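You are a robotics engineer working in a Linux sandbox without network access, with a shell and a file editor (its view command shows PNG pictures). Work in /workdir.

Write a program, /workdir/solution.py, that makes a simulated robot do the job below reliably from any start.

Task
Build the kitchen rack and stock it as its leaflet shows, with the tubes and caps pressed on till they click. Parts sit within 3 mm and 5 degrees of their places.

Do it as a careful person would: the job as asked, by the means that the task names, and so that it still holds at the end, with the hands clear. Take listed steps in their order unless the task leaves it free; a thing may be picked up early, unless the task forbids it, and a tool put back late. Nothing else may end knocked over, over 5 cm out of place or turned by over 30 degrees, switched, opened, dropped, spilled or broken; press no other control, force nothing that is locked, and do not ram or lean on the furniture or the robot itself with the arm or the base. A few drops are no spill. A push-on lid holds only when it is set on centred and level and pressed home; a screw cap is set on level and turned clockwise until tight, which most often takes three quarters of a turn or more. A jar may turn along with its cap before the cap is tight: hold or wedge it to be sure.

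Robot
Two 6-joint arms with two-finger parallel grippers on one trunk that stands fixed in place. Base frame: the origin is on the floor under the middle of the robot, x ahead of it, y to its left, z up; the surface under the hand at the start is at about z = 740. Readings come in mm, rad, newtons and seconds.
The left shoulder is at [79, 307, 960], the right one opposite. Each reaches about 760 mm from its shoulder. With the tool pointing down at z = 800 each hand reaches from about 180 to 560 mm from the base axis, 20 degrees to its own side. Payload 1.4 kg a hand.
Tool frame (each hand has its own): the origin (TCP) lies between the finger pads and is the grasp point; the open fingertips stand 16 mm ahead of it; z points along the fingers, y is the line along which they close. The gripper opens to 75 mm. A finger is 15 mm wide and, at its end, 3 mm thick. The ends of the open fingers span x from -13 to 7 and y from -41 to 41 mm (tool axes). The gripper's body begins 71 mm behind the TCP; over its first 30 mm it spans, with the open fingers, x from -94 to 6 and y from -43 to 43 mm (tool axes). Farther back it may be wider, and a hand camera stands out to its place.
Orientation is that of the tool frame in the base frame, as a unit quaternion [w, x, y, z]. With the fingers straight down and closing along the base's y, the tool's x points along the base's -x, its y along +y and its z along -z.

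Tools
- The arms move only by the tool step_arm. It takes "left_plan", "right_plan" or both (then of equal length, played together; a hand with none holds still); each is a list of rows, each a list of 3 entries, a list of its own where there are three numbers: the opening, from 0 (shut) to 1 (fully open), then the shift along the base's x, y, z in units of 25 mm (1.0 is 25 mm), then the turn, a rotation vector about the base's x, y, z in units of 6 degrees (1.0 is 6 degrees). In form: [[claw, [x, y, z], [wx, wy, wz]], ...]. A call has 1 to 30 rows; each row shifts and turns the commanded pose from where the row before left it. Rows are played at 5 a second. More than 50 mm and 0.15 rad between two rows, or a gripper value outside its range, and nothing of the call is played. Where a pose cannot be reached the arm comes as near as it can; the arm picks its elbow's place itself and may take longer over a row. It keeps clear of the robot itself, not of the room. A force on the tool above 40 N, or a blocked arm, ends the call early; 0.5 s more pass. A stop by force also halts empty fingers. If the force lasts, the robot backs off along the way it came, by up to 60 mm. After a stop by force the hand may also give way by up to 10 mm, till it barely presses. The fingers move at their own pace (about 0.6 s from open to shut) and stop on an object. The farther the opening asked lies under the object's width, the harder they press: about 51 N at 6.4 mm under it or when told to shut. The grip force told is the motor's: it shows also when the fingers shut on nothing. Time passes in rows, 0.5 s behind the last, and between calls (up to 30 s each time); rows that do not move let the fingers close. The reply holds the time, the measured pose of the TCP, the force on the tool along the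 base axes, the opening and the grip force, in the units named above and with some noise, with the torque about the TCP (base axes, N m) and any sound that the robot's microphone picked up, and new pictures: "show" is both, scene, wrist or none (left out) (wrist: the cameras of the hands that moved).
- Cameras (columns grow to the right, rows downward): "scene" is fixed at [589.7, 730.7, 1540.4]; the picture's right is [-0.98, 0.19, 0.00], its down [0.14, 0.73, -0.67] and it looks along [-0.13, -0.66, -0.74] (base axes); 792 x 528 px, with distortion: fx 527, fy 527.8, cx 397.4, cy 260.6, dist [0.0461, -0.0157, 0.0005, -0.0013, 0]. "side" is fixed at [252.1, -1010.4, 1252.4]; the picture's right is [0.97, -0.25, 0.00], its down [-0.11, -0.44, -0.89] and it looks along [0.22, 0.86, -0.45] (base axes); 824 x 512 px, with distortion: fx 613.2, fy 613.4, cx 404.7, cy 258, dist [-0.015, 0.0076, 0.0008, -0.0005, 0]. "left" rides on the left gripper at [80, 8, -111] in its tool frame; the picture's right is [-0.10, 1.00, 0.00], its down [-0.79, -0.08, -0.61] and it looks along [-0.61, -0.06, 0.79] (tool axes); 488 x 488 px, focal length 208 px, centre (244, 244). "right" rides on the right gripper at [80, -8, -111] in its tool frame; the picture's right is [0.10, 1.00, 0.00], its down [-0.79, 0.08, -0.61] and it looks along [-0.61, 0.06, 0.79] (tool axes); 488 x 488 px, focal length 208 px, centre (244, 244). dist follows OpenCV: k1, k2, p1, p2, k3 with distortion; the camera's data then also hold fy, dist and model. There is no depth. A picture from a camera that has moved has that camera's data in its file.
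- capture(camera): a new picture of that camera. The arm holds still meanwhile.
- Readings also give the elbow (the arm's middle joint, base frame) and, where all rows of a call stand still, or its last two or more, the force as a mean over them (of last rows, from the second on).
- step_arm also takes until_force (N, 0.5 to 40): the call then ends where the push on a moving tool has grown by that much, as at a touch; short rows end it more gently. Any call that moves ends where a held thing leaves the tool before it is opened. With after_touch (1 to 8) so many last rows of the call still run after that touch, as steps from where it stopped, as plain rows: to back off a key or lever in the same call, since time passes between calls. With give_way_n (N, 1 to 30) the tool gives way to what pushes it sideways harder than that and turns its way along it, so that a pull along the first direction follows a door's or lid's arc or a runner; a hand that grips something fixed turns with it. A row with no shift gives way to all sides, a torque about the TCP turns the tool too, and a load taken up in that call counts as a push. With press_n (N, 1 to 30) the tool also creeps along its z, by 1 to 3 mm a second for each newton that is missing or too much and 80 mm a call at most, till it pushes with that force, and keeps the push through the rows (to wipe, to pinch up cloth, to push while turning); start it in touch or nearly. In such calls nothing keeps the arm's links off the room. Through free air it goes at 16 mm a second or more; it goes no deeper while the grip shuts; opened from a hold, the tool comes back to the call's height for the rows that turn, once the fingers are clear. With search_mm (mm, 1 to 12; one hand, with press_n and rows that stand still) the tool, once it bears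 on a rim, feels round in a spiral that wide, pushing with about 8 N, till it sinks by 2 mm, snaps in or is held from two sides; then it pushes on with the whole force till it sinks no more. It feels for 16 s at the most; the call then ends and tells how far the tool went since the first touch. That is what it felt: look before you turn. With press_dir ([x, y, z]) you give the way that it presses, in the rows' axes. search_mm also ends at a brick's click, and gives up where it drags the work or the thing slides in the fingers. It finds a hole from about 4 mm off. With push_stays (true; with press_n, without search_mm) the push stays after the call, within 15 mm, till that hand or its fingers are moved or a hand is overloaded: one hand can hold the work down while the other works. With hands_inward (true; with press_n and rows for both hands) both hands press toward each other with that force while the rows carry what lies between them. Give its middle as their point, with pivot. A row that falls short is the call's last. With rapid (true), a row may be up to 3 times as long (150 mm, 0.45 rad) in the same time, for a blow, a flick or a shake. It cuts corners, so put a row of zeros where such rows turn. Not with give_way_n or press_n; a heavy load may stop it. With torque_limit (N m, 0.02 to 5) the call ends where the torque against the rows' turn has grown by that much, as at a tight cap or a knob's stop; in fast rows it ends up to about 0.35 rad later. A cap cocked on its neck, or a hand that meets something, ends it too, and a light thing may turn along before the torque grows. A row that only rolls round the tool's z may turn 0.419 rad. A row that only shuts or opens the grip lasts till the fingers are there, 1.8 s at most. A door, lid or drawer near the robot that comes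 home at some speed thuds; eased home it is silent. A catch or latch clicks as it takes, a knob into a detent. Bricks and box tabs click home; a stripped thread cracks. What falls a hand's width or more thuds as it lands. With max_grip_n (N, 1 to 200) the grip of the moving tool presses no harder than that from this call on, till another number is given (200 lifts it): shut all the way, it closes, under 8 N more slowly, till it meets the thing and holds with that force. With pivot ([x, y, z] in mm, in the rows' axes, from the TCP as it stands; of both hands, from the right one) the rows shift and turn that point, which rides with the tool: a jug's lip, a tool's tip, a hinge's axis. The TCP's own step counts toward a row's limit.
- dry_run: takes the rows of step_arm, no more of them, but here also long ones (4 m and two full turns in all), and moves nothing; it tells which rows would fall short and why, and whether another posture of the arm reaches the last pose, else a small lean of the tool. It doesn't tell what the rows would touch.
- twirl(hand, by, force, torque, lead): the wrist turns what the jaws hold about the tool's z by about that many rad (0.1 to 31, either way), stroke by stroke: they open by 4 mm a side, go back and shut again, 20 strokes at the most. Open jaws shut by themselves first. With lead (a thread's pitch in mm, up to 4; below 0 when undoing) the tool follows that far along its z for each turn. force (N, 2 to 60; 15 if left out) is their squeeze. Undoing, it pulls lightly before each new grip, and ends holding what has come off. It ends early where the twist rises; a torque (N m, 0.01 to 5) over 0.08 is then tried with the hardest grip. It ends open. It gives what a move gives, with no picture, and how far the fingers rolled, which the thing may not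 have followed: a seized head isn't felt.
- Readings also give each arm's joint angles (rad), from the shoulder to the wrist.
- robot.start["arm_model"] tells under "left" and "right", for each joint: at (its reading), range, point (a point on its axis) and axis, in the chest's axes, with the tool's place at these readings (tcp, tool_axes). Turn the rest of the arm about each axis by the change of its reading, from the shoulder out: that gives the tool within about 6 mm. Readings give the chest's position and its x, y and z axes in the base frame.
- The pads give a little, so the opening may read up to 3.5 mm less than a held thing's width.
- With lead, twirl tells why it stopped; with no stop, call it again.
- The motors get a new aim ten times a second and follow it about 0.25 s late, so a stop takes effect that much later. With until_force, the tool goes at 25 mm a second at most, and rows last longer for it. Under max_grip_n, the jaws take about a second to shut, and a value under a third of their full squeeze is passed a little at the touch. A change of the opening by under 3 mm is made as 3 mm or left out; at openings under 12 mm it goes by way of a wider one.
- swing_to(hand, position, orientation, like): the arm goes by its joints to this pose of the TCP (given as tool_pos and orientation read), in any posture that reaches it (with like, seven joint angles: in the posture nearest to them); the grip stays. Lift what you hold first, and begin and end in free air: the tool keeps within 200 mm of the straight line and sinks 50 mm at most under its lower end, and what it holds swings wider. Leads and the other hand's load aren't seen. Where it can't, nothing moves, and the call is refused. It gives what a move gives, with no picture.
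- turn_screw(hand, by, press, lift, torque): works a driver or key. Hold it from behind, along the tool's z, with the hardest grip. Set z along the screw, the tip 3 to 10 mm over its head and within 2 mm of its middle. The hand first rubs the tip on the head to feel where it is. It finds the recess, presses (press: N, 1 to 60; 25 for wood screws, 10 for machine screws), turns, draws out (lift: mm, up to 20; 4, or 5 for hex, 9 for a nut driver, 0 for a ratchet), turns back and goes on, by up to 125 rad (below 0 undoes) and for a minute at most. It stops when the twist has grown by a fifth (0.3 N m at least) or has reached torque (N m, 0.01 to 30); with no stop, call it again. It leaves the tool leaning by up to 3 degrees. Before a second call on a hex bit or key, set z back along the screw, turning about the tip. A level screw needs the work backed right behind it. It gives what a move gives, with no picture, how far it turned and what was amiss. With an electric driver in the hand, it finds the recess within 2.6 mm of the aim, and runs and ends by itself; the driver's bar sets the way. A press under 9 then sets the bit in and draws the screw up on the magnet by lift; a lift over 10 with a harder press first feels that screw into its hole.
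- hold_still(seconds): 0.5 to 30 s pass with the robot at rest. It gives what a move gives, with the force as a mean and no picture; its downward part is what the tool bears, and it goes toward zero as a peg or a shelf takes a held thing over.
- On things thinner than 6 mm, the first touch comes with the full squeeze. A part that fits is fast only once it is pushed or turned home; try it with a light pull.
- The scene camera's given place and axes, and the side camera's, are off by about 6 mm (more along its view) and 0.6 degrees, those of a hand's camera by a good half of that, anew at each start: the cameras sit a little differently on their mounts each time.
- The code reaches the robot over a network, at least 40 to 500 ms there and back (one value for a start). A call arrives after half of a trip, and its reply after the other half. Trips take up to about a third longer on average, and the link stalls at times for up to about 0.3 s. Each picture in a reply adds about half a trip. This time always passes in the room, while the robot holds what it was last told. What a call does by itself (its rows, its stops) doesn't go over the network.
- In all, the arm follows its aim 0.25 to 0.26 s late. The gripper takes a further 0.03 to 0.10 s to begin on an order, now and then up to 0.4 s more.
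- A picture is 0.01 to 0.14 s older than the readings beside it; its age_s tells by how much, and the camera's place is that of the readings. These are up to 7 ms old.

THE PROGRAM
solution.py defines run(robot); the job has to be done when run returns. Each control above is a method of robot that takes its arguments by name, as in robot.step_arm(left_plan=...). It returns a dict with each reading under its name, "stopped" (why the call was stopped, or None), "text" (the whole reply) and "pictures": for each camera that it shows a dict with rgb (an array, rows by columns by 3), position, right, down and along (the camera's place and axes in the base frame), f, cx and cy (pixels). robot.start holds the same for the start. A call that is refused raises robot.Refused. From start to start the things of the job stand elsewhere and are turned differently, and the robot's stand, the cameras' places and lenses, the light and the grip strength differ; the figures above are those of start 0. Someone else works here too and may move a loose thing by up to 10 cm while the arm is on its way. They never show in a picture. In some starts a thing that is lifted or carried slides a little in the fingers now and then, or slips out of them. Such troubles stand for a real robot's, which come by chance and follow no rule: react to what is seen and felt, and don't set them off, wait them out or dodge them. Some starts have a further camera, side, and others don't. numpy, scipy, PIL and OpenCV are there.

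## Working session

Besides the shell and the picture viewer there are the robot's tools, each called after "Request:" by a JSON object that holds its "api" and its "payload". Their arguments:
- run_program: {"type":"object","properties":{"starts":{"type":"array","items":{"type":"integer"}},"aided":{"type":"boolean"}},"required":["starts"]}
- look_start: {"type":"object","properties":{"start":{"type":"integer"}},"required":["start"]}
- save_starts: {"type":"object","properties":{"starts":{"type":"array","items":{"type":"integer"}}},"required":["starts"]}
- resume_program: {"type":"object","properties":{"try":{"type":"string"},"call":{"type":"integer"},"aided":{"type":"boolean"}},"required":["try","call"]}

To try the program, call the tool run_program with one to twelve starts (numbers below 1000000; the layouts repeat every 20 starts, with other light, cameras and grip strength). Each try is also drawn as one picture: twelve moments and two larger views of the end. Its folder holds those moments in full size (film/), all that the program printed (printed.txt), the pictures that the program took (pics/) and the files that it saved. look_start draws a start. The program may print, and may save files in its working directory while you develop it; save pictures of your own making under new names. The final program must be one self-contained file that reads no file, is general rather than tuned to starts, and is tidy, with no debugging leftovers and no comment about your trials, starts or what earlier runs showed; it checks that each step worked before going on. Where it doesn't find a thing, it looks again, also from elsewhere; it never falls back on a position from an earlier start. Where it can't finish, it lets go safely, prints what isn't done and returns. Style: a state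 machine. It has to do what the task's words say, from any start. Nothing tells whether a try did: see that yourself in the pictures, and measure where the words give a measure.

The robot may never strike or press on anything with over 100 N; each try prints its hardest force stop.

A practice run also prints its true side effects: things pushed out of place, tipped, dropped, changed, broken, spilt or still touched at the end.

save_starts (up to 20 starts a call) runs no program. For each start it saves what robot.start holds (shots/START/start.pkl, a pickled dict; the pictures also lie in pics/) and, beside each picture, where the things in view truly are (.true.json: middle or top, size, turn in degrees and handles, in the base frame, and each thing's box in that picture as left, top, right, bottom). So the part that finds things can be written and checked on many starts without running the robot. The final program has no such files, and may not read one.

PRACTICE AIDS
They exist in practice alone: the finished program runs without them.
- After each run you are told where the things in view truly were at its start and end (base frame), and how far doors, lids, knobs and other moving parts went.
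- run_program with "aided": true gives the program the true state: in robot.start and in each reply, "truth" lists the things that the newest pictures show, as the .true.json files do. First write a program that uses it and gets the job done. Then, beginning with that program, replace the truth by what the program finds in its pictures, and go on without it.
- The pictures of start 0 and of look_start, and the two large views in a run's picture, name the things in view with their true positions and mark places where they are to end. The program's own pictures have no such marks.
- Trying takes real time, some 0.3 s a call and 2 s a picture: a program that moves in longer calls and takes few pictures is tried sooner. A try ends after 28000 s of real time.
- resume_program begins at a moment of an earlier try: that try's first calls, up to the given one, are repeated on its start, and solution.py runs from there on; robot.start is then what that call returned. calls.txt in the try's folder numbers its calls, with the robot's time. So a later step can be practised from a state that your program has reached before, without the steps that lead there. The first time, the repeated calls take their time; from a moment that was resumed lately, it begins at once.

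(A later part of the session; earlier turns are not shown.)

```bash
cd /workdir; cat src/p6_cell* src/p6z*
```

```text
# ---------------------------------------------------------------- moving and looking

class Trouble(Exception):
    """A step did not go as planned; the state machine looks again and retries."""


def least_quality(kind):
    """Tubes mirror the table, so that some of their edges never show; the fingers show all of theirs."""
    return {"tube": 0.45, "fingers": 0.68}.get(family(kind), 0.5)


def rows_of(arm, commands, hold=0):
    """Commanded poses as rows of steps that are short enough, followed by rows that stand still."""
    poses = [arm.command]
    for pose in commands:
        way = twist_of(inverse(poses[-1]) @ pose)
        poses += list(blend(poses[-1], pose, int(max(norm(way[:3]) / 48, norm(way[3:]) / 0.145)) + 1))
    poses += poses[-1:] * hold
    return [[arm.claw, ((b - a)[:3, 3] / 25).tolist(), (twist_of(b @ inverse(a))[3:] / (6 * DEG)).tolist()]
            for a, b in zip(poses, poses[1:])]


class Cell:
    """The robot with all it knows of the table."""

    def __init__(self, robot):
        self.robot, self.belief = robot, Belief()
        self.arms = [Arm(self.belief, name, robot.start) for name in ("left", "right")]
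        self.parts, self.sounds, self.to_unseen, self.unsafe = [], [], None, []
        self.table_colours = {arm.name: Picture(robot.start["pictures"][arm.name], arm.camera, USUAL_TABLE).true_table_colour(arm.fingers)
                              for arm in self.arms}

    def other(self, arm):
        return self.arms[arm is self.arms[0]]

    def solids(self, without=()):
        return [(p.shape, p.pose) for p in self.parts if p not in without]

    def space(self, arm=None, without=(), more=()):
        """Obstacles; those for a moving arm include the other one as it stands."""
        solids = self.solids([*without, arm and arm.held]) + [*more, *self.unsafe, (ROBOT_STAND, frame())]
        other = arm and self.other(arm)
        return Space(solids, other and other.balls(other.q, other.opening), self.to_unseen)

    def play(self, arm, commands=(), claw=None, hold=0, show="none", **options):
        """Sends commanded poses to an arm, and takes in the readings."""
        arm.claw = arm.claw if claw is None else float(np.clip(claw / FULL_OPENING, 0, 1))
        rows = rows_of(arm, commands, hold)
        for first in range(0, len(rows), 30):
            last = first + 30 >= len(rows)
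            reply = self.robot.step_arm(**{arm.name + "_plan": rows[first:first + 30]}, show=show if last else "none", **options)
            for each in self.arms:
                each.read(reply)
            self.sounds.append(str(reply.get("heard", "")))
            if reply["stopped"] or f"{arm.name} hand out of reach" in reply["text"]:
                arm.command = arm.reading
                if arm.held is not None and "left the tool" in reply["text"]:
                    raise Trouble(f"the {arm.held.kind} slipped out")
                return reply
        arm.command = [arm.command, *commands][-1]
        return reply

    def reaches(self, arm, commands):
        return "fall short" not in self.robot.dry_run(**{arm.name + "_plan": rows_of(arm, commands)})["text"]

    def glide(self, arm, pose, step=15.0, **options):
        """A straight move; the command keeps the lead that it has on the soft joints."""
        goal = arm.reading_for(pose)
        goal = frame(goal[:3, :3] @ arm.reading[:3, :3].T @ arm.command[:3, :3], (goal - arm.reading + arm.command)[:3, 3])
        way = twist_of(inverse(arm.command) @ goal)
        swing = joint_distance(*joints_for(arm.side, np.array([arm.command, goal]))[0])
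        n = int(max(norm(way[:3]), 200 * norm(way[3:]), swing / 3) / step) + 1
        ends = np.r_[8 * np.arange(1, n), 8 * n - np.array([3, 1, 0] if n > 1 else [0])] - 1
        return self.play(arm, blend(arm.command, goal, 8 * n)[ends], **options)

    def settle(self, arm, pose, tolerance=1.0, tries=4):
        """Small corrections in free air, until the hand is at the pose."""
        for _ in range(tries):
            miss = twist_of(inverse(arm.pose) @ pose)
            if np.hypot(norm(miss[:3]), 50 * norm(miss[3:])) < tolerance:
                break
            self.glide(arm, pose, hold=1)

    def travel(self, arm, pose, claw=None):
        """A long move by a free way; the fingers go to a new opening where they have room for it."""
        widest = max(arm.opening, claw or 0)
        routes = (find_route(arm, arm.joints(pose)[0], self.space(arm), room, widest) for room in (30, 20, 12, 6))
        route = next((route for route in routes if route is not None), None)
        if route is None:
            raise Trouble(f"no free way for the {arm.name} arm")
        path = np.vstack([arm.q] + [joint_path(a, b, 2)[1:] for a, b in zip(route, route[1:])])
        tools = link_frames(arm.side, path)[-1]
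        turn = norm(np.diff(tools[:, :3, :3], axis=0).reshape(-1, 9)) / 2 ** 0.5
        way = np.cumsum(np.r_[0, np.maximum(norm(np.diff(tools[:, :3, 3], axis=0)), turn * 340)])
        top, stops = 38.0 if arm.held is None else 28.0, [way[-1]]
        while stops[-1] > 0:
            stops.append(stops[-1] - min(top, 4 + 0.7 * (way[-1] - stops[-1]), 10 + 0.5 * stops[-1]))
        rows = np.unique(np.searchsorted(way, stops))
        legs = [(rows, None)]
        if claw is not None and abs(claw - arm.claw * FULL_OPENING) > 1:
            space = self.space(arm)
            room = np.min([space.gaps(*arm.balls(path[rows], w), table=False, within=20).min(1) for w in (0, widest / 2, widest)], 0)
            at = room.argmax()
            legs = [(rows[:at + 1], None), (np.r_[rows[at], rows[at], rows[at:]], claw)]
        arm.command = arm.reading
        if any(self.play(arm, tools[leg], opening)["stopped"] for leg, opening in legs) or norm((arm.pose - pose)[:3, 3]) > 40:
            raise Trouble(f"the {arm.name} arm was stopped on its way")

    def picture(self, reply, camera):
        return Picture(reply["pictures"][camera.kind], camera, self.table_colours[camera.kind])

    def screens(self, thing):
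        """Whatever may hide the thing."""
        others = [p for p in self.parts if norm(p.place - thing.place) < 420] + [arm.fingers for arm in self.arms]
        return [(p.shape, p.pose) for p in others if p is not thing]

    def fit(self, picture, thing, slip=None, axes=np.eye(4)):
        """Fits a thing to a picture; where that goes badly and a slip of this size explains it, the slip is taken as real.

        What is on the rack slips only with the whole rack."""
        fit = Fit(picture, thing, self.screens(thing))
        least, whole = least_quality(thing.kind), thing
        while isinstance(whole.parent, Thing):
            whole = whole.parent
        if slip is not None and fit.count > 0 and (fit.quality < least + 0.15 or fit.surprise > 3.5):
            before = self.belief.P[whole.at, whole.at].copy()
            whole.loosen(slip, axes)
            other = Fit(picture, thing, self.screens(thing))
            well_seen = other.count > max(12, thing.shape.radius / 3 * (whole.parent is None))
            if well_seen and other.quality > max(least + 0.1, fit.quality + 0.12 - 0.03 * fit.surprise):
                fit = other
            else:
                self.belief.P[whole.at, whole.at] = before
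        fit.good = fit.quality > least and fit.surprise < 6
        return fit

    def measure(self, picture, thing, slip=None, axes=np.eye(4)):
        """Takes in a thing's fit to a picture if it is good."""
        fit = self.fit(picture, thing, slip, axes)
        if fit.good:
            fit.accept()
        return fit.good

    def look(self, arm, hold=2):
        return self.picture(self.play(arm, hold=hold, show="wrist"), arm.camera)

    def idle(self, arm):
        """Whether the arm is parked."""
        return norm(arm.pose[:3, 3] - arm.berth[:3, 3]) < 40

    def park(self, arm):
        """Takes an arm up and out of the other's way."""
        if not self.idle(arm):
            self.travel(arm, arm.berth)

    def view(self, arm, target, distance, toward):
        """Takes a picture of a place from well above the table, looking as nearly along the given way as the arm can."""
        azimuth, tilt, roll = np.mgrid[0:360:30, 0:61:10, 0:360:30].reshape(3, -1) * DEG
        sight = frame(p=target) @ aimed(azimuth, tilt) @ spin(2, roll)
        tools = sight @ shift(z=-distance) @ spin(0, -22 * DEG) @ inverse(arm.camera.local)
        q, slack = arm.joints(tools)
        cost = angle_between(sight[:, :3, 2], toward) / DEG + joint_distance(q, arm.q) / 40 + 12 * np.abs(q[:, 5])
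        order = [i for i in np.argsort(cost) if slack[i] > 15 and tools[i, 2, 3] > TABLE_Z + 120][:150]
        if order:
            self.park(self.other(arm))
            places, radii = arm.balls(q[order], FULL_OPENING, arm.load)
            free = (self.space(arm).gaps(places, radii) > 25).all(1) & (places[..., 2] - radii > TABLE_Z + 95).all(1)
            if free.any():
                self.travel(arm, tools[order[free.argmax()]], FULL_OPENING if arm.held is None else None)
                return self.look(arm)
        raise Trouble(f"the {arm.name} arm can't look there")
# ---------------------------------------------------------------- keeping track of the parts

STOCK = {"base": 1, "orange shelf": 1, "pink box": 1, "blue box": 1, "yellow box": 1, "beige shelf": 1,
         "cap": 4, "long tube": 4, "short tube": 4}
UNKNOWN = (300, 60)
OVERVIEWS = [(300, 380, 20, 10), (480, 380, 25, 22), (500, 230, -20, 25), (320, 180, -15, 8)]
CAP_OVER = shift(z=CAP_HEIGHT) @ spin(0, np.pi)


class Part(Thing):
    """A part of the job. Its evidence tells that a tube is a long one, or that a cap's mouth is where it is taken to be."""

    def __init__(self, belief, kind, pose, doubt, evidence):
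        super().__init__(belief, kind, SHAPES[kind], pose, doubt)
        self.sightings, self.evidence = 1, evidence

    @property
    def sure(self):
        return self.sightings >= 2 and (abs(self.evidence) > 1.1 or not self.shape.small)

    @property
    def middle(self):
        return apply(self.pose, self.shape.middle[None])[0]

    @property
    def upright(self):
        return abs(self.pose[2, 2]) > 0.7

    @property
    def raised(self):
        """Whether it lies on something other than the table."""
        rest = min(ways_to_lie(self.kind), key=lambda way: abs(way[2, 2] - self.upright))
        return self.middle[2] > apply(rest, self.shape.middle[None])[0, 2] + 3.5


class Scout(Cell):
    """Finds the parts on the table, and finds them again when they have moved or fallen."""

    def __init__(self, robot):
        super().__init__(robot)
        self.bare, self.lost, self.rng = np.zeros(TABLE_GRID.shape[:2]), {}, np.random.default_rng(0)
        self.probe = Thing(self.belief, "probe", None, frame(), np.ones(6))
        for arm in self.arms:
            self.measure(self.picture(robot.start, arm.camera), arm.fingers)

    @property
    def loose(self):
        return [p for p in self.parts if p.parent is None]

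    @property
    def rack(self):
        return next(p for p in self.parts if p.kind == "base")

    @property
    def hands(self):
        return [arm.fingers for arm in self.arms]

    def carried_by(self, tray):
        return [p for p in self.parts if p.parent is tray]

    def lacking(self):
        return [kind for kind, n in STOCK.items() if sum(p.kind == kind and p.sure for p in self.parts) < n]

    def lose(self, part):
        """Notes where a part was last known; till it has been sought, the arms keep well above that place."""
        self.parts.remove(part)
        terrain = Terrain(self.solids(), part.shape, part.middle)
        top = terrain.height(terrain.place + around(24) * np.arange(0, 100, 8)[:, None, None]).max()
        self.lost.setdefault(part.kind, terrain.place + Z * top)
        if part.parent is not None:
            self.unsafe.append((slab(130, 130, 55), frame(p=terrain.place + Z * top)))

    def colours(self, picture, kind, but=None):
        """Other things are left out of the rating, unless they lie behind the part."""
        def behind(thing):
            eye, target = apply(inverse(thing.pose), np.array([picture.camera.place, but.middle]))
            return norm(target - eye) < thing.shape.depth(eye, unit(target - eye)[None])[0] < np.inf

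        others = [p for p in self.parts if p is not but and not (but and but.raised and behind(p))]
        return Colours(picture, kind, picture.covered(others + self.hands))

    def review(self, picture, part):
        """Checks a loose part against a picture: True if it is seen, False if it is gone, None if that can't be told."""
        if norm(part.place - picture.camera.place) > 650 or self.carried_by(part):
            return None
        fit = self.fit(picture, part, lying_doubt(part.kind, part.pose, 10, 8, *(4, 4) * part.raised))
        if fit.count == 0:
            return None
        verdict = self.colours(picture, part.kind, part).judge(picture.camera.pose @ fit.pose)
        mirrors = part.shape.shiny and part.raised
        if fit.good and (mirrors or verdict.filled > (0.45, 0.2, 0.08)[part.sure + int(fit.quality > 0.65)]):
            fit.accept()
            part.sightings = min(part.sightings + (verdict.in_view > 0.5), 3)
            if part.shape.small and verdict.in_view > 0.75 and abs(part.evidence) < 2.5:
                (self.weigh_mouth if part.kind == "cap" else self.weigh_length)(picture, part)
            return True
        if verdict.in_view < 0.7 or (part.sure and fit.quality > (0.35 if verdict.filled > 0.2 else 0.55)):
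            return None
        part.sightings = min(part.sightings - 1, 1)
        if part.sightings <= 0 or verdict.filled < 0.2:
            self.lose(part)
        return False

    def weigh_length(self, picture, tube):
        """Adds what the colours and the edges at a tube's ends tell of its length."""
        vote, poses = self.colours(picture, tube.kind, tube).tube_lengths(tube.pose)
        vote = 0.6 * (vote - 0.15)
        for sign, (kind, pose) in zip((1, -1), poses.items()):
            fit = Fit(picture, self.probe_at(kind, pose, lying_doubt(kind, pose, 3, 3)), self.screens(tube))
            for end in (1, -1) if fit.count else ():
                weight = fit.outline.weight * (end * fit.outline.points[:, 2] > SHAPES[kind].high[2] - 0.01)
                vote += sign * 1.3 * weight @ (fit.met - 0.4) / max(weight.sum(), 2)
        tube.evidence += np.clip(vote, -1, 1)
        kind = "long tube" if tube.evidence > 0 else "short tube"
        if kind != tube.kind:
            tube.kind, tube.shape = kind, SHAPES[kind]
            tube.put(poses[kind], lying_doubt(kind, poses[kind], *UNKNOWN))
            self.first_fit(picture, tube).accept()

    def weigh_mouth(self, picture, cap):
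        """Adds what a cap's nearer end tells of the way round that it lies: its mouth is dark within."""
        pose = inverse(picture.camera.pose) @ cap.pose
        facing = unit(inverse(pose)[:3, 3] - cap.shape.middle)[2]
        if abs(facing) > 0.45:
            end = Z * CAP_HEIGHT * (facing > 0)
            inner, outer = (picture.lookup(picture.light, apply(pose, end + around(12) * r)).mean() for r in (4, 10))
            cap.evidence += np.sign(facing) * np.clip((inner / outer - 0.87) / 0.1, -1, 1)
        if cap.evidence < 0:
            cap.local, cap.evidence = cap.local @ CAP_OVER, -cap.evidence
            self.belief.replace(cap.at, self.belief.columns(cap.at, adjoint(inverse(CAP_OVER))))

    def probe_at(self, kind, pose, doubt):
        self.probe.shape = SHAPES[kind]
        self.probe.put(pose, doubt)
        return self.probe

    def first_fit(self, picture, thing):
        return Fit(picture, thing, self.screens(thing), roughly_there=True)

    def take_up(self, picture, kind, pose, doubt, evidence):
        part = Part(self.belief, kind, pose, doubt, evidence)
        self.parts.append(part)
        self.first_fit(picture, part).accept()
        return part

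    def discover(self, picture, kind, rest, odd):
        """Takes up the parts of a kind that lie in this way on the table and are not yet known."""
        colours, small = self.colours(picture, kind), SHAPES[kind].small
        for pose in colours.guesses(rest, 12 if small else 3):
            if Space(self.solids()).gaps(apply(pose, colours.shape.middle[None]), 0, table=False)[0] < 6:
                continue
            if family(kind) == "tube":
                vote, poses = colours.tube_lengths(pose)
                kind = "long tube" if vote > 0 else "short tube"
                pose = poses[kind]
            doubt = lying_doubt(kind, pose, *UNKNOWN)
            fit = self.first_fit(picture, self.probe_at(kind, pose, doubt))
            verdict = self.colours(picture, kind).judge(picture.camera.pose @ fit.pose)
            if small:
                found = fit.quality > (0.72 if kind == "cap" else 0.5) and verdict.filled > 0.55 and verdict.worst_border > 0.35
            else:
                found = fit.quality > 0.68 and verdict.worst_filled > 0.5
            if found and verdict.in_view > (0.75 if small else 0.55):
                part = self.take_up(picture, kind, pose, doubt, 2.5 * (kind == "cap" and not odd))
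                if family(kind) == "tube":
                    self.weigh_length(picture, part)
                if not small:
                    break

    def discover_fallen(self, picture, kind, place):
        """Takes up a part that fell near a place, however it lies or leans on what is there."""
        shape, known, found = SHAPES[kind], Space(self.solids()), []
        alike = [p for p in self.parts if family(p.kind) == family(kind) and shape.small]
        colours = Colours(picture, kind, picture.covered(alike + self.hands), Terrain(self.solids(), shape, place))
        for rest, lean in itertools.product(ways_to_lie(kind), (0, 12)):
            for pose in colours.guesses(rest, 8, lean * DEG) if not (lean and shape.small and rest[2, 2] > 0.5) else ():
                doubt = lying_doubt(kind, pose, *UNKNOWN, 2 + lean, 0.5 + lean)
                for _ in range(2):
                    start, fit = pose, self.first_fit(picture, self.probe_at(kind, pose, doubt))
                    pose = picture.camera.pose @ fit.pose
                sunk = (colours.terrain.lower(pose) - pose)[2, 3]
                if fit.count > shape.radius / 4 + 12 and sunk > -12 and clearance(known, shape, pose) > -7:
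                    found.append((fit.quality - lean / 200, colours.judge(pose), start, doubt))
        for quality, verdict, pose, doubt in sorted(found, key=lambda each: -each[0]):
            if quality > least_quality(kind) + 0.15 and verdict.filled > 0.4 and verdict.in_view > 0.5:
                return self.take_up(picture, kind, pose, doubt, {"long tube": 3, "short tube": -3}.get(kind, 0))

    def scan(self, picture, odd=False):
        """Takes in all that a picture shows of the table; odd also looks for parts that have fallen."""
        for part in sorted(self.loose, key=lambda p: (not p.sure, -p.shape.radius)):
            self.review(picture, part)
        picture.silhouettes.clear()
        for kind, place in self.lost.items():
            if odd and sum(p.kind == kind for p in self.parts) < STOCK[kind]:
                self.discover_fallen(picture, kind, place)
        for kind in dict.fromkeys(k.replace("long", "short") for k in self.lacking()):
            for rest in ways_to_lie(kind)[:None if odd else 1]:
                self.discover(picture, kind, rest, odd)
        local = apply(inverse(picture.camera.pose), TABLE_GRID)
        clear = picture.wood * ~picture.covered(self.hands)
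        self.bare = np.maximum(self.bare, picture.lookup(clear, local) * (norm(local) < 800))

    def inspect(self, target, distance, odd=False, toward=None):
        """Scans a picture of a place, taken along the given way or from a side that is chosen by chance."""
        toward = aimed(self.rng.uniform(0, 2 * np.pi), 20 * DEG)[:3, 2] if toward is None else toward
        for arm in sorted(self.arms, key=lambda arm: -arm.side * (target[1] + self.rng.normal() * 50)):
            with contextlib.suppress(Trouble):
                return self.scan(self.view(arm, target, distance, toward), odd)

    def examine(self, part):
        """Takes a closer look at a part; a cap that lies on its side is seen from one of its ends."""
        if part.kind == "cap" and not part.upright:
            self.inspect(part.middle, 250, toward=part.pose[:3, 2] * self.rng.choice((-1, 1)) - Z)
        else:
            self.inspect(part.middle, 290)

    def overview(self):
        """Scans the whole table from above."""
        for arm, (x, y, azimuth, tilt) in itertools.product(self.arms, OVERVIEWS):
            with contextlib.suppress(Trouble):
                self.park(self.other(arm))
                self.travel(arm, shift(x, y * arm.side, 1005) @ aimed(azimuth * arm.side * DEG, tilt * DEG))
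                picture = self.look(arm)
                self.measure(picture, arm.fingers)
                self.scan(picture)

    def survey(self):
        """Looks again, and from elsewhere, until every part is known for sure."""
        places = [np.array([x, y, TABLE_Z]) for y in (420, 150, -420, -150) for x in (360, 620)]
        asked = collections.Counter()
        for _ in range(32):
            lacking = [family(kind) for kind in self.lacking()]
            if not lacking:
                break
            for kind in "long tube", "short tube":
                tubes = [p for p in self.loose if p.kind == kind and p.sure]
                if sum(p.kind == kind and p.sure for p in self.parts) > STOCK[kind] and "tube" in lacking:
                    min(tubes, key=lambda p: abs(p.evidence)).evidence *= 0.1
            unsure = [p for p in self.loose if not p.sure and family(p.kind) in lacking]
            lost = [kind for kind in self.lost if family(kind) in lacking and asked[kind] < 5 + asked["table"] // 2]
            if unsure and asked[unsure[0]] >= 5:
                self.parts.remove(unsure[0])
            elif unsure:
                asked[unsure[0]] += 1
                self.examine(unsure[0])
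            elif lost:
                aside = self.rng.normal(size=3) * (20, 20, 0) * min(asked[lost[0]], 3)
                asked[lost[0]] += 1
                self.inspect(self.lost[lost[0]] + aside, 280 if SHAPES[lost[0]].small else 330, odd=True)
            else:
                asked["table"] += 1
                self.inspect(places[asked["table"] % len(places)] + self.rng.normal(size=3) * (40, 60, 0), 330, odd=True)
        self.lost, self.unsafe = {kind: place for kind, place in self.lost.items() if kind in self.lacking()}, []
        for part in self.loose:
            if not part.sure and part.kind not in self.lacking():
                self.parts.remove(part)

    def relocate(self, picture, thing, whole, poses, doubt):
        """Tries poses of a whole for the one at which a thing on it best fits a picture; False if none does."""
        def fit_at(pose):
            whole.put(pose, doubt)
            return Fit(picture, thing, self.screens(thing))

        fit = fit_at(poses[np.argmax([(fit.quality - 0.4) * fit.count for fit in map(fit_at, poses)])])
        found = fit.count > thing.shape.radius / 3 and fit.quality > least_quality(thing.kind) + 0.15
        if found:
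            fit.accept()
        else:
            whole.put(poses[0], doubt)
        return found

    def find_rack(self, tray):
        """Seeks the rack around where it stood, by the edges of its top tray."""
        offsets = sorted(itertools.product(range(-120, 121, 30), repeat=2), key=np.linalg.norm)
        poses = [moved(self.rack.local, (*offset, 0)) for offset in offsets]
        for arm in sorted(self.arms, key=lambda arm: -arm.side * tray.place[1]):
            with contextlib.suppress(Trouble):
                if self.relocate(self.view(arm, tray.middle, 300, -Z), tray, self.rack, poses, spread(12, 0.2, 0.05, 10)):
                    break

    def map_table(self):
        """Works out how far each place is from where the table has not been seen, and from where something may stand."""
        covered = Space(self.solids()).gaps(TABLE_GRID + 14 * Z, 0, table=False) < 12
        self.bare = np.maximum(self.bare, covered)
        doubtful = cv2.morphologyEx(cv2.medianBlur(np.uint8(self.bare < 0.6), 5), cv2.MORPH_OPEN, np.ones((7, 7), np.uint8)) > 0
        self.to_edge = distance_transform_edt(~doubtful) * GRID_STEP
        far = doubtful & ((TABLE_GRID[..., 0] > 600) | (np.abs(TABLE_GRID[..., 1]) > 680))
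        self.to_unseen = (distance_transform_edt(~far) - distance_transform_edt(far)) * GRID_STEP + 20
```

```bash
cd /workdir; cat src/p7_plan* src/p7z*
```

```text
# ---------------------------------------------------------------- choosing grips

HOVER = 45.0
# Near full stretch the joints' friction reads as a great force, which stops the arm.
LEAST_SLACK = 7.0
HALF_TURN = spin(2, np.array([0, np.pi]))
FIRM_PRESS, MOST_LEAD = 38, 105

# The leaflet: each step's part, the tray that it goes on, and its places there.
STEPS = [("long tube", "base", PEGS + 60.5 * Z), ("blue box", "base", [TRAY_FLOOR * Z]), ("beige shelf", "base", [103 * Z]),
         ("short tube", "beige shelf", PEGS + 48 * Z), ("pink box", "beige shelf", [TRAY_FLOOR * Z]),
         ("orange shelf", "beige shelf", [78 * Z]), ("cap", "orange shelf", PEGS + TRAY_RIM * Z),
         ("yellow box", "orange shelf", [TRAY_FLOOR * Z])]


def clicks(kind):
    """Whether a part of this kind is pressed onto a peg."""
    return family(kind) in ("tube", "cap")


def rack_at(site):
    """For each step, the poses that its parts have in a rack whose base has this pose."""
    poses = {"base": [site]}
    for kind, tray, places in STEPS:
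        poses[kind] = [poses[tray][0] @ shift(*place) for place in places]
    return poses


def rack_before(site, kind):
    """The solids that stand while a part of this kind is fetched."""
    poses = rack_at(site)
    built = list(poses)[:list(poses).index(kind) + clicks(kind)]
    return [(SHAPES[k], pose) for k in built for pose in poses[k]]


def rack_outline(site, kind):
    """A generous block round all that stands while a part of this kind is fetched."""
    top = max(apply(pose, shape.corners)[:, 2].max() for shape, pose in rack_before(site, kind))
    return slab(TRAY_HALF[0] + 10, TRAY_HALF[1] + 10, top + 8 - site[2, 3]), site


def pinch(point, turn, down, reach):
    """The tool's pose with its pads on a point and its fingertips reach mm further down."""
    dx, _, dz = down @ turn[:3, :3]
    lowest = max(7 * dx, -4.7 * dx) + FINGERTIP * dz
    from_tip = (dx + FINGERTIP * dz - lowest + reach) / (dx / 4 + dz)
    return shift(*point) @ turn @ shift(from_tip / 4 - 1, 0, from_tip - FINGERTIP)


class Grips:
    """The ways to hold one kind of part, as poses of the tool in the part's axes, each with a cost."""

    def __init__(self, kind):
        shape, self.family = SHAPES[kind], family(kind)
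        top, rows = shape.high[2], []
        if self.family == "tube":
            self.width, self.opening = 2 * TUBE_RADIUS, 40.0
            for lean, at in itertools.product((-28, -22, -15, 0, 15, 30, 40, 48, 55), (0, top - 24, top - 14)):
                if lean < 10 or at == 0:
                    rows.append(((0, 0, at), aimed(0, (90 + lean) * DEG), X, 8.0, at / 30))
            rows += [((0, 0, 10 - top), aimed(0, (90 + lean) * DEG), X, 8.0, 4) for lean in (40, 48, 55)]
            rows += [((0, 0, top - 8), aimed(0, lean * DEG), -Z, 8.0, 6) for lean in (0, 25)]
        elif self.family == "cap":
            self.width, self.opening = 2 * CAP_RADIUS, 42.0
            rows = [((0, 0, 12), aimed(0, lean * DEG), -Z, 9.0 - 3 * (lean > 50), abs(lean - 25) / 40)
                    for lean in (-10, 0, 10, 20, 30, 38, 44, 48, 52, 55)]
            rows += [((0, 0, 12), aimed(0, lean * DEG), -Z, reach, 3) for lean, reach in ((-30, 9), (-42, 8), (-50, 7.5), (62, 9), (70, 9.5))]
            rows += [((0, 0, 9), aimed(0, lean * DEG), Z, 8.0, 3) for lean in (-132, -140, 150)]
        elif self.family == "box":
            self.width, self.opening = BOX_WIDTH, FULL_OPENING
            for lean, at in itertools.product((-25, -12, 0, 12, 25, 35, 45, 52, 60), (0, -20, -45)):
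                rows.append(((at, 0, top - 14), aimed(0, lean * DEG), -Z, 15.0, (at / 22) ** 2 + abs(lean) / 90))
        else:
            self.width, self.opening = TRAY_WALL, 20.0
            a, b = np.array(TRAY_HALF) - TRAY_WALL / 2
            for lean, side in itertools.product((-20, 0, 15, 30, 40, 48, 55), (1, -1)):
                turn = aimed(0, lean * DEG)
                rows += [((at, side * b, 13), turn, -Z, 7.0, (at / 30) ** 2) for at in (0, -25, -50)]
                rows += [((side * a, at, 13), spin(2, np.pi / 2) @ turn, -Z, 7.0, 0.7 + (at / 25) ** 2) for at in (0, -20)]
        self.points = np.array([row[0] for row in rows], float)
        self.poses = np.array([pinch(*row[:4]) for row in rows])
        self.costs = np.array([row[4] for row in rows])

    def alike(self, upright):
        """Turns that leave the part looking the same."""
        round_about = spin(2, np.arange(0, 360, 12) * DEG)
        if self.family == "tube":
            over = spin(0, np.array([0, np.pi]))
            return (over[:, None] @ round_about).reshape(-1, 4, 4) if upright else over
        return round_about if self.family == "cap" else HALF_TURN

    def slants(self, picking):
        """Ways to meet the part, as (turn, opening, cost); a tube met out of square turns into line as the fingers shut."""
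        found = [(frame(), self.opening, 0)]
        if clicks(self.family):
            found.append((frame(), self.width + 9, 2))
        if self.family == "tube" and picking:
            found += [(spin(0, s * a * DEG), opening, cost) for a, opening, cost in ((15, 55, 2), (30, 68, 4), (45, 75, 8)) for s in (1, -1)]
        return found

    def tools(self, pose, slant):
        """The tool's poses for every symmetry and grip, with the part at the pose."""
        about = frame(p=self.points)
        return pose @ self.alike(abs(pose[2, 2]) > 0.7)[:, None] @ (about @ slant @ inverse(about) @ self.poses)


GRIPS = {kind: Grips(kind) for kind in SHAPES}


def hazard(arm, tools, opening, width, space, target, pressing, least_slack):
    """How tight it is to lower the hand to each pose, and to press there; infinite where it can't be done."""
    q, slack = arm.joints(tools)
    slack = np.minimum(slack, arm.joints(moved(tools, Z * HOVER))[1] + 4)
    cost = np.where(slack > least_slack, np.interp(slack, (7, 14, 25, 40), (8, 3, 0.7, 0)), np.inf)
    if pressing and (able := np.isfinite(cost)).any():
        pressed = bearing_down(arm.side, q[able], np.zeros(3), FIRM_PRESS)
        lead = norm((link_frames(arm.side, pressed)[-1] - tools[able])[:, :3, 3])
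        from_stand = Space([(ROBOT_STAND, frame())]).gaps(*arm.balls(pressed, width), table=False).min(1)
        cost[able] += np.where((from_stand > 5) & (joint_slack(pressed) > 0), np.maximum(lead - MOST_LEAD + 20, 0) / 14, np.inf)
    if (able := np.isfinite(cost)).any():
        places, radii = arm.balls(q[able], opening)
        finger = np.arange(len(radii)) < 2 * len(FINGER_BALLS)
        tip = finger & (radii < 4)
        on_the_way = places + Z * np.array([0, 14, 28, HOVER])[:, None, None, None]
        shut = arm.balls(q[able], min(opening, width))[0]
        room = space.gaps(np.concatenate([on_the_way, shut[None]]), radii, table=False, within=22).min(0) + 6 * tip
        room = np.minimum(room, places[..., 2] - radii - TABLE_Z + np.where(tip, 20, 4 * finger)).min(1)
        own = target.gaps(places, radii, table=False, within=5)
        fits = (own > np.where(finger, 0.5, 4)).all(1) & ((places[..., 2] - radii).min(1) > TABLE_Z + 0.8) & (room > 7)
        cost[able] += np.where(fits, 6 * (1 - np.minimum(room, 20) / 20) ** 2, np.inf)
    return cost


class Stance:
    """For each grip, an arm's best way to a part at a pose: its cost, and the tool's pose in the part's axes."""

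    def __init__(self, arm, kind, pose, space, picking=False, pressing=False, least_slack=LEAST_SLACK):
        grips = GRIPS[kind]
        self.arm, self.pose, n = arm, pose, len(grips.costs)
        self.cost, self.local, self.opening = np.full(n, np.inf), np.zeros((n, 4, 4)), np.zeros(n)
        target = Space([(SHAPES[kind], pose)])
        for slant, opening, extra in grips.slants(picking and abs(pose[2, 2]) < 0.7):
            tools, worth = grips.tools(pose, slant), np.flatnonzero(self.cost > extra)
            cost = hazard(arm, tools[:, worth], opening, grips.width, space, target, pressing, least_slack) + extra
            if pressing:
                camera_above_peg = (tools[:, worth] @ arm.camera.local)[..., 2, 3] - pose[2, 3] - SHAPES[kind].low[2]
                cost += np.interp(camera_above_peg, (-20, 0, 25), (8, 4, 0))
            for column, g in enumerate(worth):
                best = cost[:, column].argmin()
                if cost[best, column] < self.cost[g]:
                    self.cost[g], self.local[g], self.opening[g] = cost[best, column], inverse(pose) @ tools[best, g], opening


# ---------------------------------------------------------------- deciding what to move where

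Move = collections.namedtuple("Move", "cost part arm grip hold opening goal turn release tray place rest", defaults=[None])
Tow = collections.namedtuple("Tow", "cost part arm handle hook way swept")
FINGERTIP_POINT = np.array([1, 0, FINGERTIP])
HARD = 13


def shoulder(arm):
    return np.array([60, 300 * arm.side, TABLE_Z])


def cheapest(moves):
    return min((move for move in moves if np.isfinite(move.cost)), key=lambda move: move.cost, default=None)


def ways_to_set(part):
    """Poses in which to let go of a part on the table, each with the pose that it settles in; the usual one first.

    A cap is turned over in steps of a quarter, each a little short, since the hand can't lean any farther."""
    stranded = part.raised or (part.kind == "cap" and part.pose[2, 2] < -0.7)
    tilts = (0, 15, -15) if part.kind == "cap" and part.pose[2, 2] < 0.7 else (0,)
    return [(on_table(part.kind, spin(1, tilt * DEG) @ frame(rest[:3, :3])), rest)
            for rest in ways_to_lie(part.kind)[:None if stranded else 1] for tilt in tilts]


def handles(part):
    """Points on a part's top edge by which it can be slid along, each with the way that it then goes; in the part's axes."""
    shape, up = part.shape, part.pose[2, :3]
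    if family(part.kind) == "box":
        a, b, top = shape.high
        return [(np.array(edge), s * way) for s in (1, -1)
                for edge, way in [((-s * a, 0, top), X)] + [((along, -s * b, top), Y) for along in np.linspace(-78, 78, 7)]]
    if not shape.small:
        a, b = np.array(TRAY_HALF) - TRAY_WALL
        return [(np.array(edge), s * way) for s in (1, -1)
                for edge, way in [((s * a, 0, TRAY_RIM), X)] + [((along, s * b, TRAY_RIM), Y) for along in (-50, 0, 50)]]
    ways = [Z, -Z, np.cross(up, Z), np.cross(Z, up)] if not part.upright else around(12) if part.kind == "cap" else []
    heights = [shape.corners @ (up - way) for way in ways]
    return [(shape.corners[height > height.max() - 1.5].mean(0), way) for height, way in zip(heights, ways)]


def dragged(shape, pose, point, step, count):
    """The poses of a part that is slid along by one of its points."""
    poses, c2 = [], (0.92 * shape.radius) ** 2
    for _ in range(count):
        p = (pose[:3, :3] @ point) * (1, 1, 0) * (not shape.small)
        v = (c2 * step + p * (p @ step)) / (c2 + p @ p)
        pose = frame(p=pose[:3, 3] + v) @ spin(2, np.cross(p, v)[2] / c2) @ frame(pose[:3, :3])
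        poses.append(pose)
    return np.array(poses)


def best_hook(arm, part, edge, way, space):
    """How to set the shut fingers behind an edge of a part, or over it, to slide it this way: the effort and the tool's pose."""
    at = apply(part.pose, edge[None])[0]
    azimuth, tilt, roll, depth = (a.ravel() for a in np.meshgrid(np.arange(-90, 91, 45) * DEG, np.array([5, 25, 40, 50, 55, 60, 65, 70]) * DEG,
                                                                 np.arange(4) * np.pi / 2, (6, 2)))
    turns = aimed(heading(at - shoulder(arm)) + azimuth, tilt) @ spin(2, roll)
    hooked = turns[:, :3, 2] @ -unit(way) > 0.55
    tips = np.where(hooked[:, None], turns[:, :3, 2] * 9 / np.sin(tilt)[:, None] - Z, -8 * unit(way) - depth[:, None] * Z)
    hooks = frame(p=at + tips) @ turns @ shift(*-FINGERTIP_POINT)
    q, slack = arm.joints(moved(hooks, np.vstack([np.linspace(0 * way, way, 4), 15 * Z, 30 * Z])[:, None]))
    effort = (np.maximum(tilt / DEG - 50, 0) / 4 + np.abs(azimuth) + (6 - depth) / 2 + 2 * hooked * np.cos(roll) ** 2
              + np.interp(slack.min(0), (2, 8, 20), (6, 3, 0)))
    able = slack.min(0) > 2
    if not able.any():
        return np.inf, None
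    places, radii = arm.balls(q[:, able], 0)
    tip = radii < 6
    room = np.minimum(space.gaps(places, radii, table=False, within=25), places[..., 2] - radii - TABLE_Z).min(0) + 6 * tip
    own = Space([(part.shape, part.pose)]).gaps(places[0], radii, table=False, within=5) + 9 * tip * hooked[able, None]
    effort = effort[able] + np.where((room.min(1) > 7.5) & (own.min(1) > 0.5), np.maximum(20 - room.min(1), 0) / 5, np.inf)
    return effort.min(), hooks[able][effort.argmin()]


class Planner:
    """Works out the next move from where the parts are."""

    def __init__(self, cell):
        self.cell, self.site, self.failures = cell, None, collections.Counter()
        self.slot_stances, self.checked, self.bad_sites = {}, {}, []

    def part(self, kind):
        return next(p for p in self.cell.parts if p.kind == kind)

    @property
    def stock(self):
        """The parts that are yet to go on the rack."""
        return [p for p in self.cell.loose if p.kind != "base" and p.sure]

    def open_places(self, kind, tray, places):
        taken = [p.local[:3, 3] for p in self.cell.parts if p.kind == kind and p.parent is not None]
        return [place for place in places if all(norm(place - t) > 30 for t in taken)]

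    def next_step(self):
        return next((step for step in STEPS if self.open_places(*step)), None)

    def pickings(self, part, space=None, pose=None, least_slack=LEAST_SLACK):
        space, pose = space or self.cell.space(without=[part]), part.pose if pose is None else pose
        return [Stance(arm, part.kind, pose, space, picking=True, least_slack=least_slack) for arm in self.cell.arms]

    def gripping_cost(self, part, space=None, pose=None, least_slack=LEAST_SLACK):
        return min((picking.cost + GRIPS[part.kind].costs / 2).min() + self.failures[part, picking.arm] * (pose is None)
                   for picking in self.pickings(part, space, pose, least_slack))

    def join(self, part, picking, placing, tray=None, place=None):
        """The best move that takes a part and sets it down in one grip; what has failed before costs more."""
        grips = GRIPS[part.kind]
        cost = picking.cost + placing.cost + grips.costs + [3 * self.failures[part, picking.arm, g] for g in range(len(grips.costs))]
        g = cost.argmin()
        return Move(cost[g] + self.failures[part, picking.arm] + self.cell.idle(picking.arm), part, picking.arm, g,
                    picking.local[g], picking.opening[g], placing.pose, placing.local[g] @ inverse(grips.poses[g]), placing.opening[g], tray, place)

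    def choose_site(self):
        """A place that both arms reach well, with few parts on it and room behind it."""
        base = self.part("base")
        x, y, turn = np.meshgrid(np.arange(340, 481, 10), np.arange(-140, 141, 10), (-10, 0, 10, 80, 90, 100))
        sites = (shift(x, y) @ spin(2, turn * DEG) @ ways_to_lie("base")[0]).reshape(-1, 4, 4)
        pegs, sideways = apply(sites, PEGS)[..., 0], np.abs(sites[:, 1, 3])
        cost = (np.maximum(275 - pegs.min(1), 0) / 20 + np.maximum(pegs.max(1) - 460, 0) / 25
                + np.maximum(sideways + 0.8 * pegs.max(1) - 465, 0) / 20 + sideways / 150)
        for site in self.bad_sites:
            cost += np.interp(norm(sites[:, :3, 3] - site[:3, 3]), (30, 90), (6, 0))
        for part in self.stock:
            gap = (base.shape.distance(apply(inverse(sites) @ part.pose, part.shape.balls[:, :3])) - part.shape.balls[:, 3]).min(1)
            cost += np.interp(gap, (18, 22, 70), (2, 0.9, 0)) * (1 + 3 * (family(part.kind) == "shelf"))
        self.settle_on(sites[cost.argmin()])

    def settle_on(self, site):
        """Notes how the arms can reach each place in a rack that stands there."""
        self.site, self.checked = site, {}
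        for kind, poses in rack_at(site).items():
            others = [[s for s in rack_before(site, kind) if norm(s[1][:3, 3] - pose[:3, 3]) > 1] for pose in poses]
            self.slot_stances[kind] = [[Stance(arm, kind, pose, Space(solids + [(ROBOT_STAND, frame())]), pressing=clicks(kind))
                                        for arm in self.cell.arms] for pose, solids in zip(poses, others)]

    def fetching_cost(self, part, pose):
        """How hard it will be to bring a part from this pose to its worst place, with the rack as high as it is by then."""
        order = [step[0] for step in STEPS]
        gone = [p for p in self.cell.parts if p is part or p not in self.stock or order.index(p.kind) <= order.index(part.kind)]
        pickings = self.pickings(part, self.cell.space(without=gone, more=[rack_outline(self.site, part.kind)]), pose, 16)
        return max(min((a.cost + b.cost + GRIPS[part.kind].costs).min() for a, b in zip(pickings, placings))
                   for placings in self.slot_stances[part.kind])

    def awkward(self):
        """The parts that have to be brought closer or into the open before the rack grows."""
        for part in self.stock:
            if part not in self.checked or norm(self.checked[part][0] - part.place) > 8:
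                self.checked[part] = part.place, self.fetching_cost(part, part.pose)
        return [p for p in self.stock if self.checked[p][1] > HARD or p.raised]

    def in_the_way(self, shape, poses, margin):
        """The loose parts that a solid at these poses would come close to."""
        return [p for p in self.stock if clearance(Space([(p.shape, p.pose)]), shape, poses, margin).min() < margin]

    def put_aside(self, part, keep_free=()):
        """A move to a free spot from which the part can later be fetched; None if there is none."""
        pickings = [p for p in self.pickings(part) if np.isfinite(p.cost).any()]
        return next(filter(None, (self.find_spot(part, pickings, *way, keep_free) for way in ways_to_set(part))), None)

    def find_spot(self, part, pickings, held, rest, keep_free):
        cell, shape = self.cell, part.shape
        space = cell.space(without=[part], more=[(SHAPES["base"], self.site), *keep_free])
        usual = np.allclose(rest, ways_to_lie(part.kind)[0])
        turns = (0, 180) if part.kind == "cap" and not usual else (0,) if part.kind == "cap" else (0, 35, -35, 90)
        spots, options = TABLE_GRID[8:60:3, ::3].reshape(-1, 3), []
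        spots = spots[on_grid(cell.to_edge, spots) > shape.radius + 35]
        for picking, turn in itertools.product(pickings, np.array(turns) * DEG):
            away = spots - shoulder(picking.arm)
            near = (norm(away) > 250) & (norm(away) < 560) & (np.abs(heading(away)) < 65 * DEG)
            places = frame(p=spots[near] * (1, 1, 0)) @ spin(2, heading(away[near]) + turn)
            room = clearance(space, shape, places @ rest, 80)
            from_rack = clearance(Space([(SHAPES["base"], self.site)]), shape, places @ rest, 130)
            cost = ((80 - room) / 10 + (130 - from_rack) / 20 + np.maximum(norm(away[near]) - 430, 0) / 40 + 3 * abs(np.sin(turn))
                    + norm(spots[near] - part.place) / 200 + picking.cost.min() + cell.idle(picking.arm))
            options += [(c, picking, place) for c, r, place in zip(cost, room, places) if r > 18]
        tried, moves = [], []
        for cost, picking, place in sorted(options, key=lambda option: option[0]):
            if len(tried) < 40 and len(moves) < 4 and all(norm((place - t)[:3] * (40, 40, 40, 1)).sum() > 45 for t in tried):
                tried.append(place)
                move = self.join(part, picking, Stance(picking.arm, part.kind, place @ held, cell.space(without=[part])))
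                if np.isfinite(move.cost) and (later := usual and self.fetching_cost(part, place @ rest)) < HARD - 3:
                    moves.append(move._replace(cost=move.cost + cost + later, rest=place @ rest))
        return cheapest(moves)

    def set_base(self):
        """The move that brings the base to its site, or makes room for that; None if there is none."""
        base, blockers = self.part("base"), self.in_the_way(SHAPES["base"], self.site[None], 18)
        if blockers:
            return self.clear_away(blockers)
        space = self.cell.space(without=[base])
        return cheapest(self.join(base, picking, Stance(picking.arm, "base", self.site, space))._replace(rest=self.site)
                        for picking in self.pickings(base)) or self.work_loose(base)

    def mount(self):
        """The best move for the leaflet's next step, far places first."""
        kind, tray, places = self.next_step()
        tray, moves = self.part(tray), []
        parts = [p for p in self.stock if p.kind == kind]
        pickings = [self.pickings(p) for p in parts]
        for place in self.open_places(kind, tray, places):
            goal = tray.pose @ shift(*place)
            for i, arm in enumerate(self.cell.arms):
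                placing = Stance(arm, kind, goal, self.cell.space(without=parts[:len(parts) == 1]), pressing=clicks(kind))
                moves += [self.join(p, picking[i], placing, tray, place) for p, picking in zip(parts, pickings)]
        return cheapest(move._replace(cost=move.cost - move.goal[0, 3] / 100 + 2 * self.failures[kind, tuple(move.place)]) for move in moves)

    def sweeps(self, part):
        """Ways to slide a part well into reach, as (cost, handle's number, edge, step, poses); what is loose may be moved first."""
        cell, shape, found = self.cell, part.shape, []
        fixed = Space(cell.solids([part] + self.stock * (not part.raised)))
        least = min(clearance(fixed, shape, part.pose) - 2, 12)
        tools = inverse(part.pose) @ GRIPS[part.kind].tools(part.pose, frame()).reshape(-1, 4, 4)
        for (handle, (edge, way)), aside in itertools.product(enumerate(handles(part)), (0,) if shape.small else (-30, -15, 0, 15, 30)):
            step = 10 * spin(2, aside * DEG)[:3, :3] @ unit(part.pose[:3, :3] @ way * (1, 1, 0))
            poses = dragged(shape, part.pose, edge, step, 26)
            counts = np.array([3, 5, 8, 11, 15, 20, 26])
            free = np.logical_and.accumulate(clearance(fixed, shape, poses) > least)[counts - 1]
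            slack = np.max([arm.joints(poses[counts - 1, None] @ tools)[1] for arm in cell.arms], (0, 2))
            for count in counts[free & (slack > 35) & (on_grid(cell.to_edge, poses[counts - 1, :3, 3]) > 30)][:4]:
                cost = count / 3 + norm(np.cross(edge, way)[2:]) / 40 * (not shape.small) + (aside / 20) ** 2 + self.failures[part, handle]
                found.append((cost, handle, edge, step, poses[:count]))
        return sorted(found, key=lambda sweep: sweep[0])

    def tow(self, part):
        """A move that slides a part to where it can be gripped, or makes room for that; None if there is none."""
        cell, tows = self.cell, []
        for cost, handle, edge, step, swept in self.sweeps(part)[:80]:
            blockers = [p for p in self.in_the_way(part.shape, swept, 14) if p is not part and not part.raised
                        and np.diff(clearance(Space([(p.shape, p.pose)]), part.shape, np.r_[[part.pose], swept])).min() < -2]
            if len(tows) < 6 and self.gripping_cost(part, cell.space(without=[part, *blockers]), swept[-1], 25) < 6:
                for arm in cell.arms:
                    effort, hook = best_hook(arm, part, edge, step * len(swept), Space(cell.solids([part, *blockers])))
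                    if np.isfinite(effort):
                        tows.append((Tow(cost + effort + 4 * len(blockers), part, arm, handle, inverse(part.pose) @ hook, step * len(swept), swept), blockers))
        moves = (self.clear_away(blockers, [(part.shape, pose) for pose in tow.swept[::3]]) if blockers else tow
                 for tow, blockers in sorted(tows, key=lambda each: each[0].cost))
        return next(filter(None, moves), None)

    def note_failure(self, move):
        if isinstance(move, Tow):
            self.failures[move.part, move.handle] += 2
        else:
            self.failures.update([(move.part, move.arm, move.grip), (move.part, move.arm)])
            if move.tray is not None:
                self.failures[move.part.kind, tuple(move.place)] += 1

    def clear_away(self, parts, keep_free=()):
        """The best move that puts one of these parts aside; None if there is none."""
        return next(filter(None, (self.put_aside(part, keep_free) for part in sorted(parts, key=lambda p: p.shape.radius))), None)

    def make_room(self, part, margin=35):
        return self.clear_away([p for p in self.in_the_way(part.shape, part.pose[None], margin) if p is not part], [(part.shape, part.pose)])

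    def work_loose(self, part):
        """A move after which a part that is hard to grip is less so; None if there is no need or no way."""
        if self.gripping_cost(part) < HARD:
            return None
        crowded = self.gripping_cost(part, Space([])) < HARD and not part.raised
        return (crowded and self.make_room(part)) or self.tow(part)

    def gather(self):
        """A move that brings an awkward part closer or into the open; None if there is no need or no way."""
        for part in sorted(self.awkward(), key=lambda p: (not p.raised, p.shape.radius)):
            if move := self.work_loose(part) or self.put_aside(part):
                return move
        return None

    def next_move(self):
        """What to do next; None if no way is seen."""
        base = self.part("base")
        if self.site is None:
            self.choose_site()
        off_site = norm(base.place - self.site[:3, 3]) + 120 * norm(np.cross(base.pose[:3, 0], self.site[:3, 0]))
        if off_site > 35 and not self.cell.carried_by(base):
            move = self.set_base()
            if move is None:
                self.bad_sites.append(self.site)
                self.site = None
            return move
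        if off_site > 8:
            self.settle_on(base.pose)
        move = self.gather() or self.mount()
        if move is None:
            self.checked.clear()
            needed = [p for p in self.stock if p.kind == self.next_step()[0]]
            move = self.gather() or next(filter(None, (self.make_room(p, margin) for margin in (35, 90) for p in needed)), None)
        return move
```

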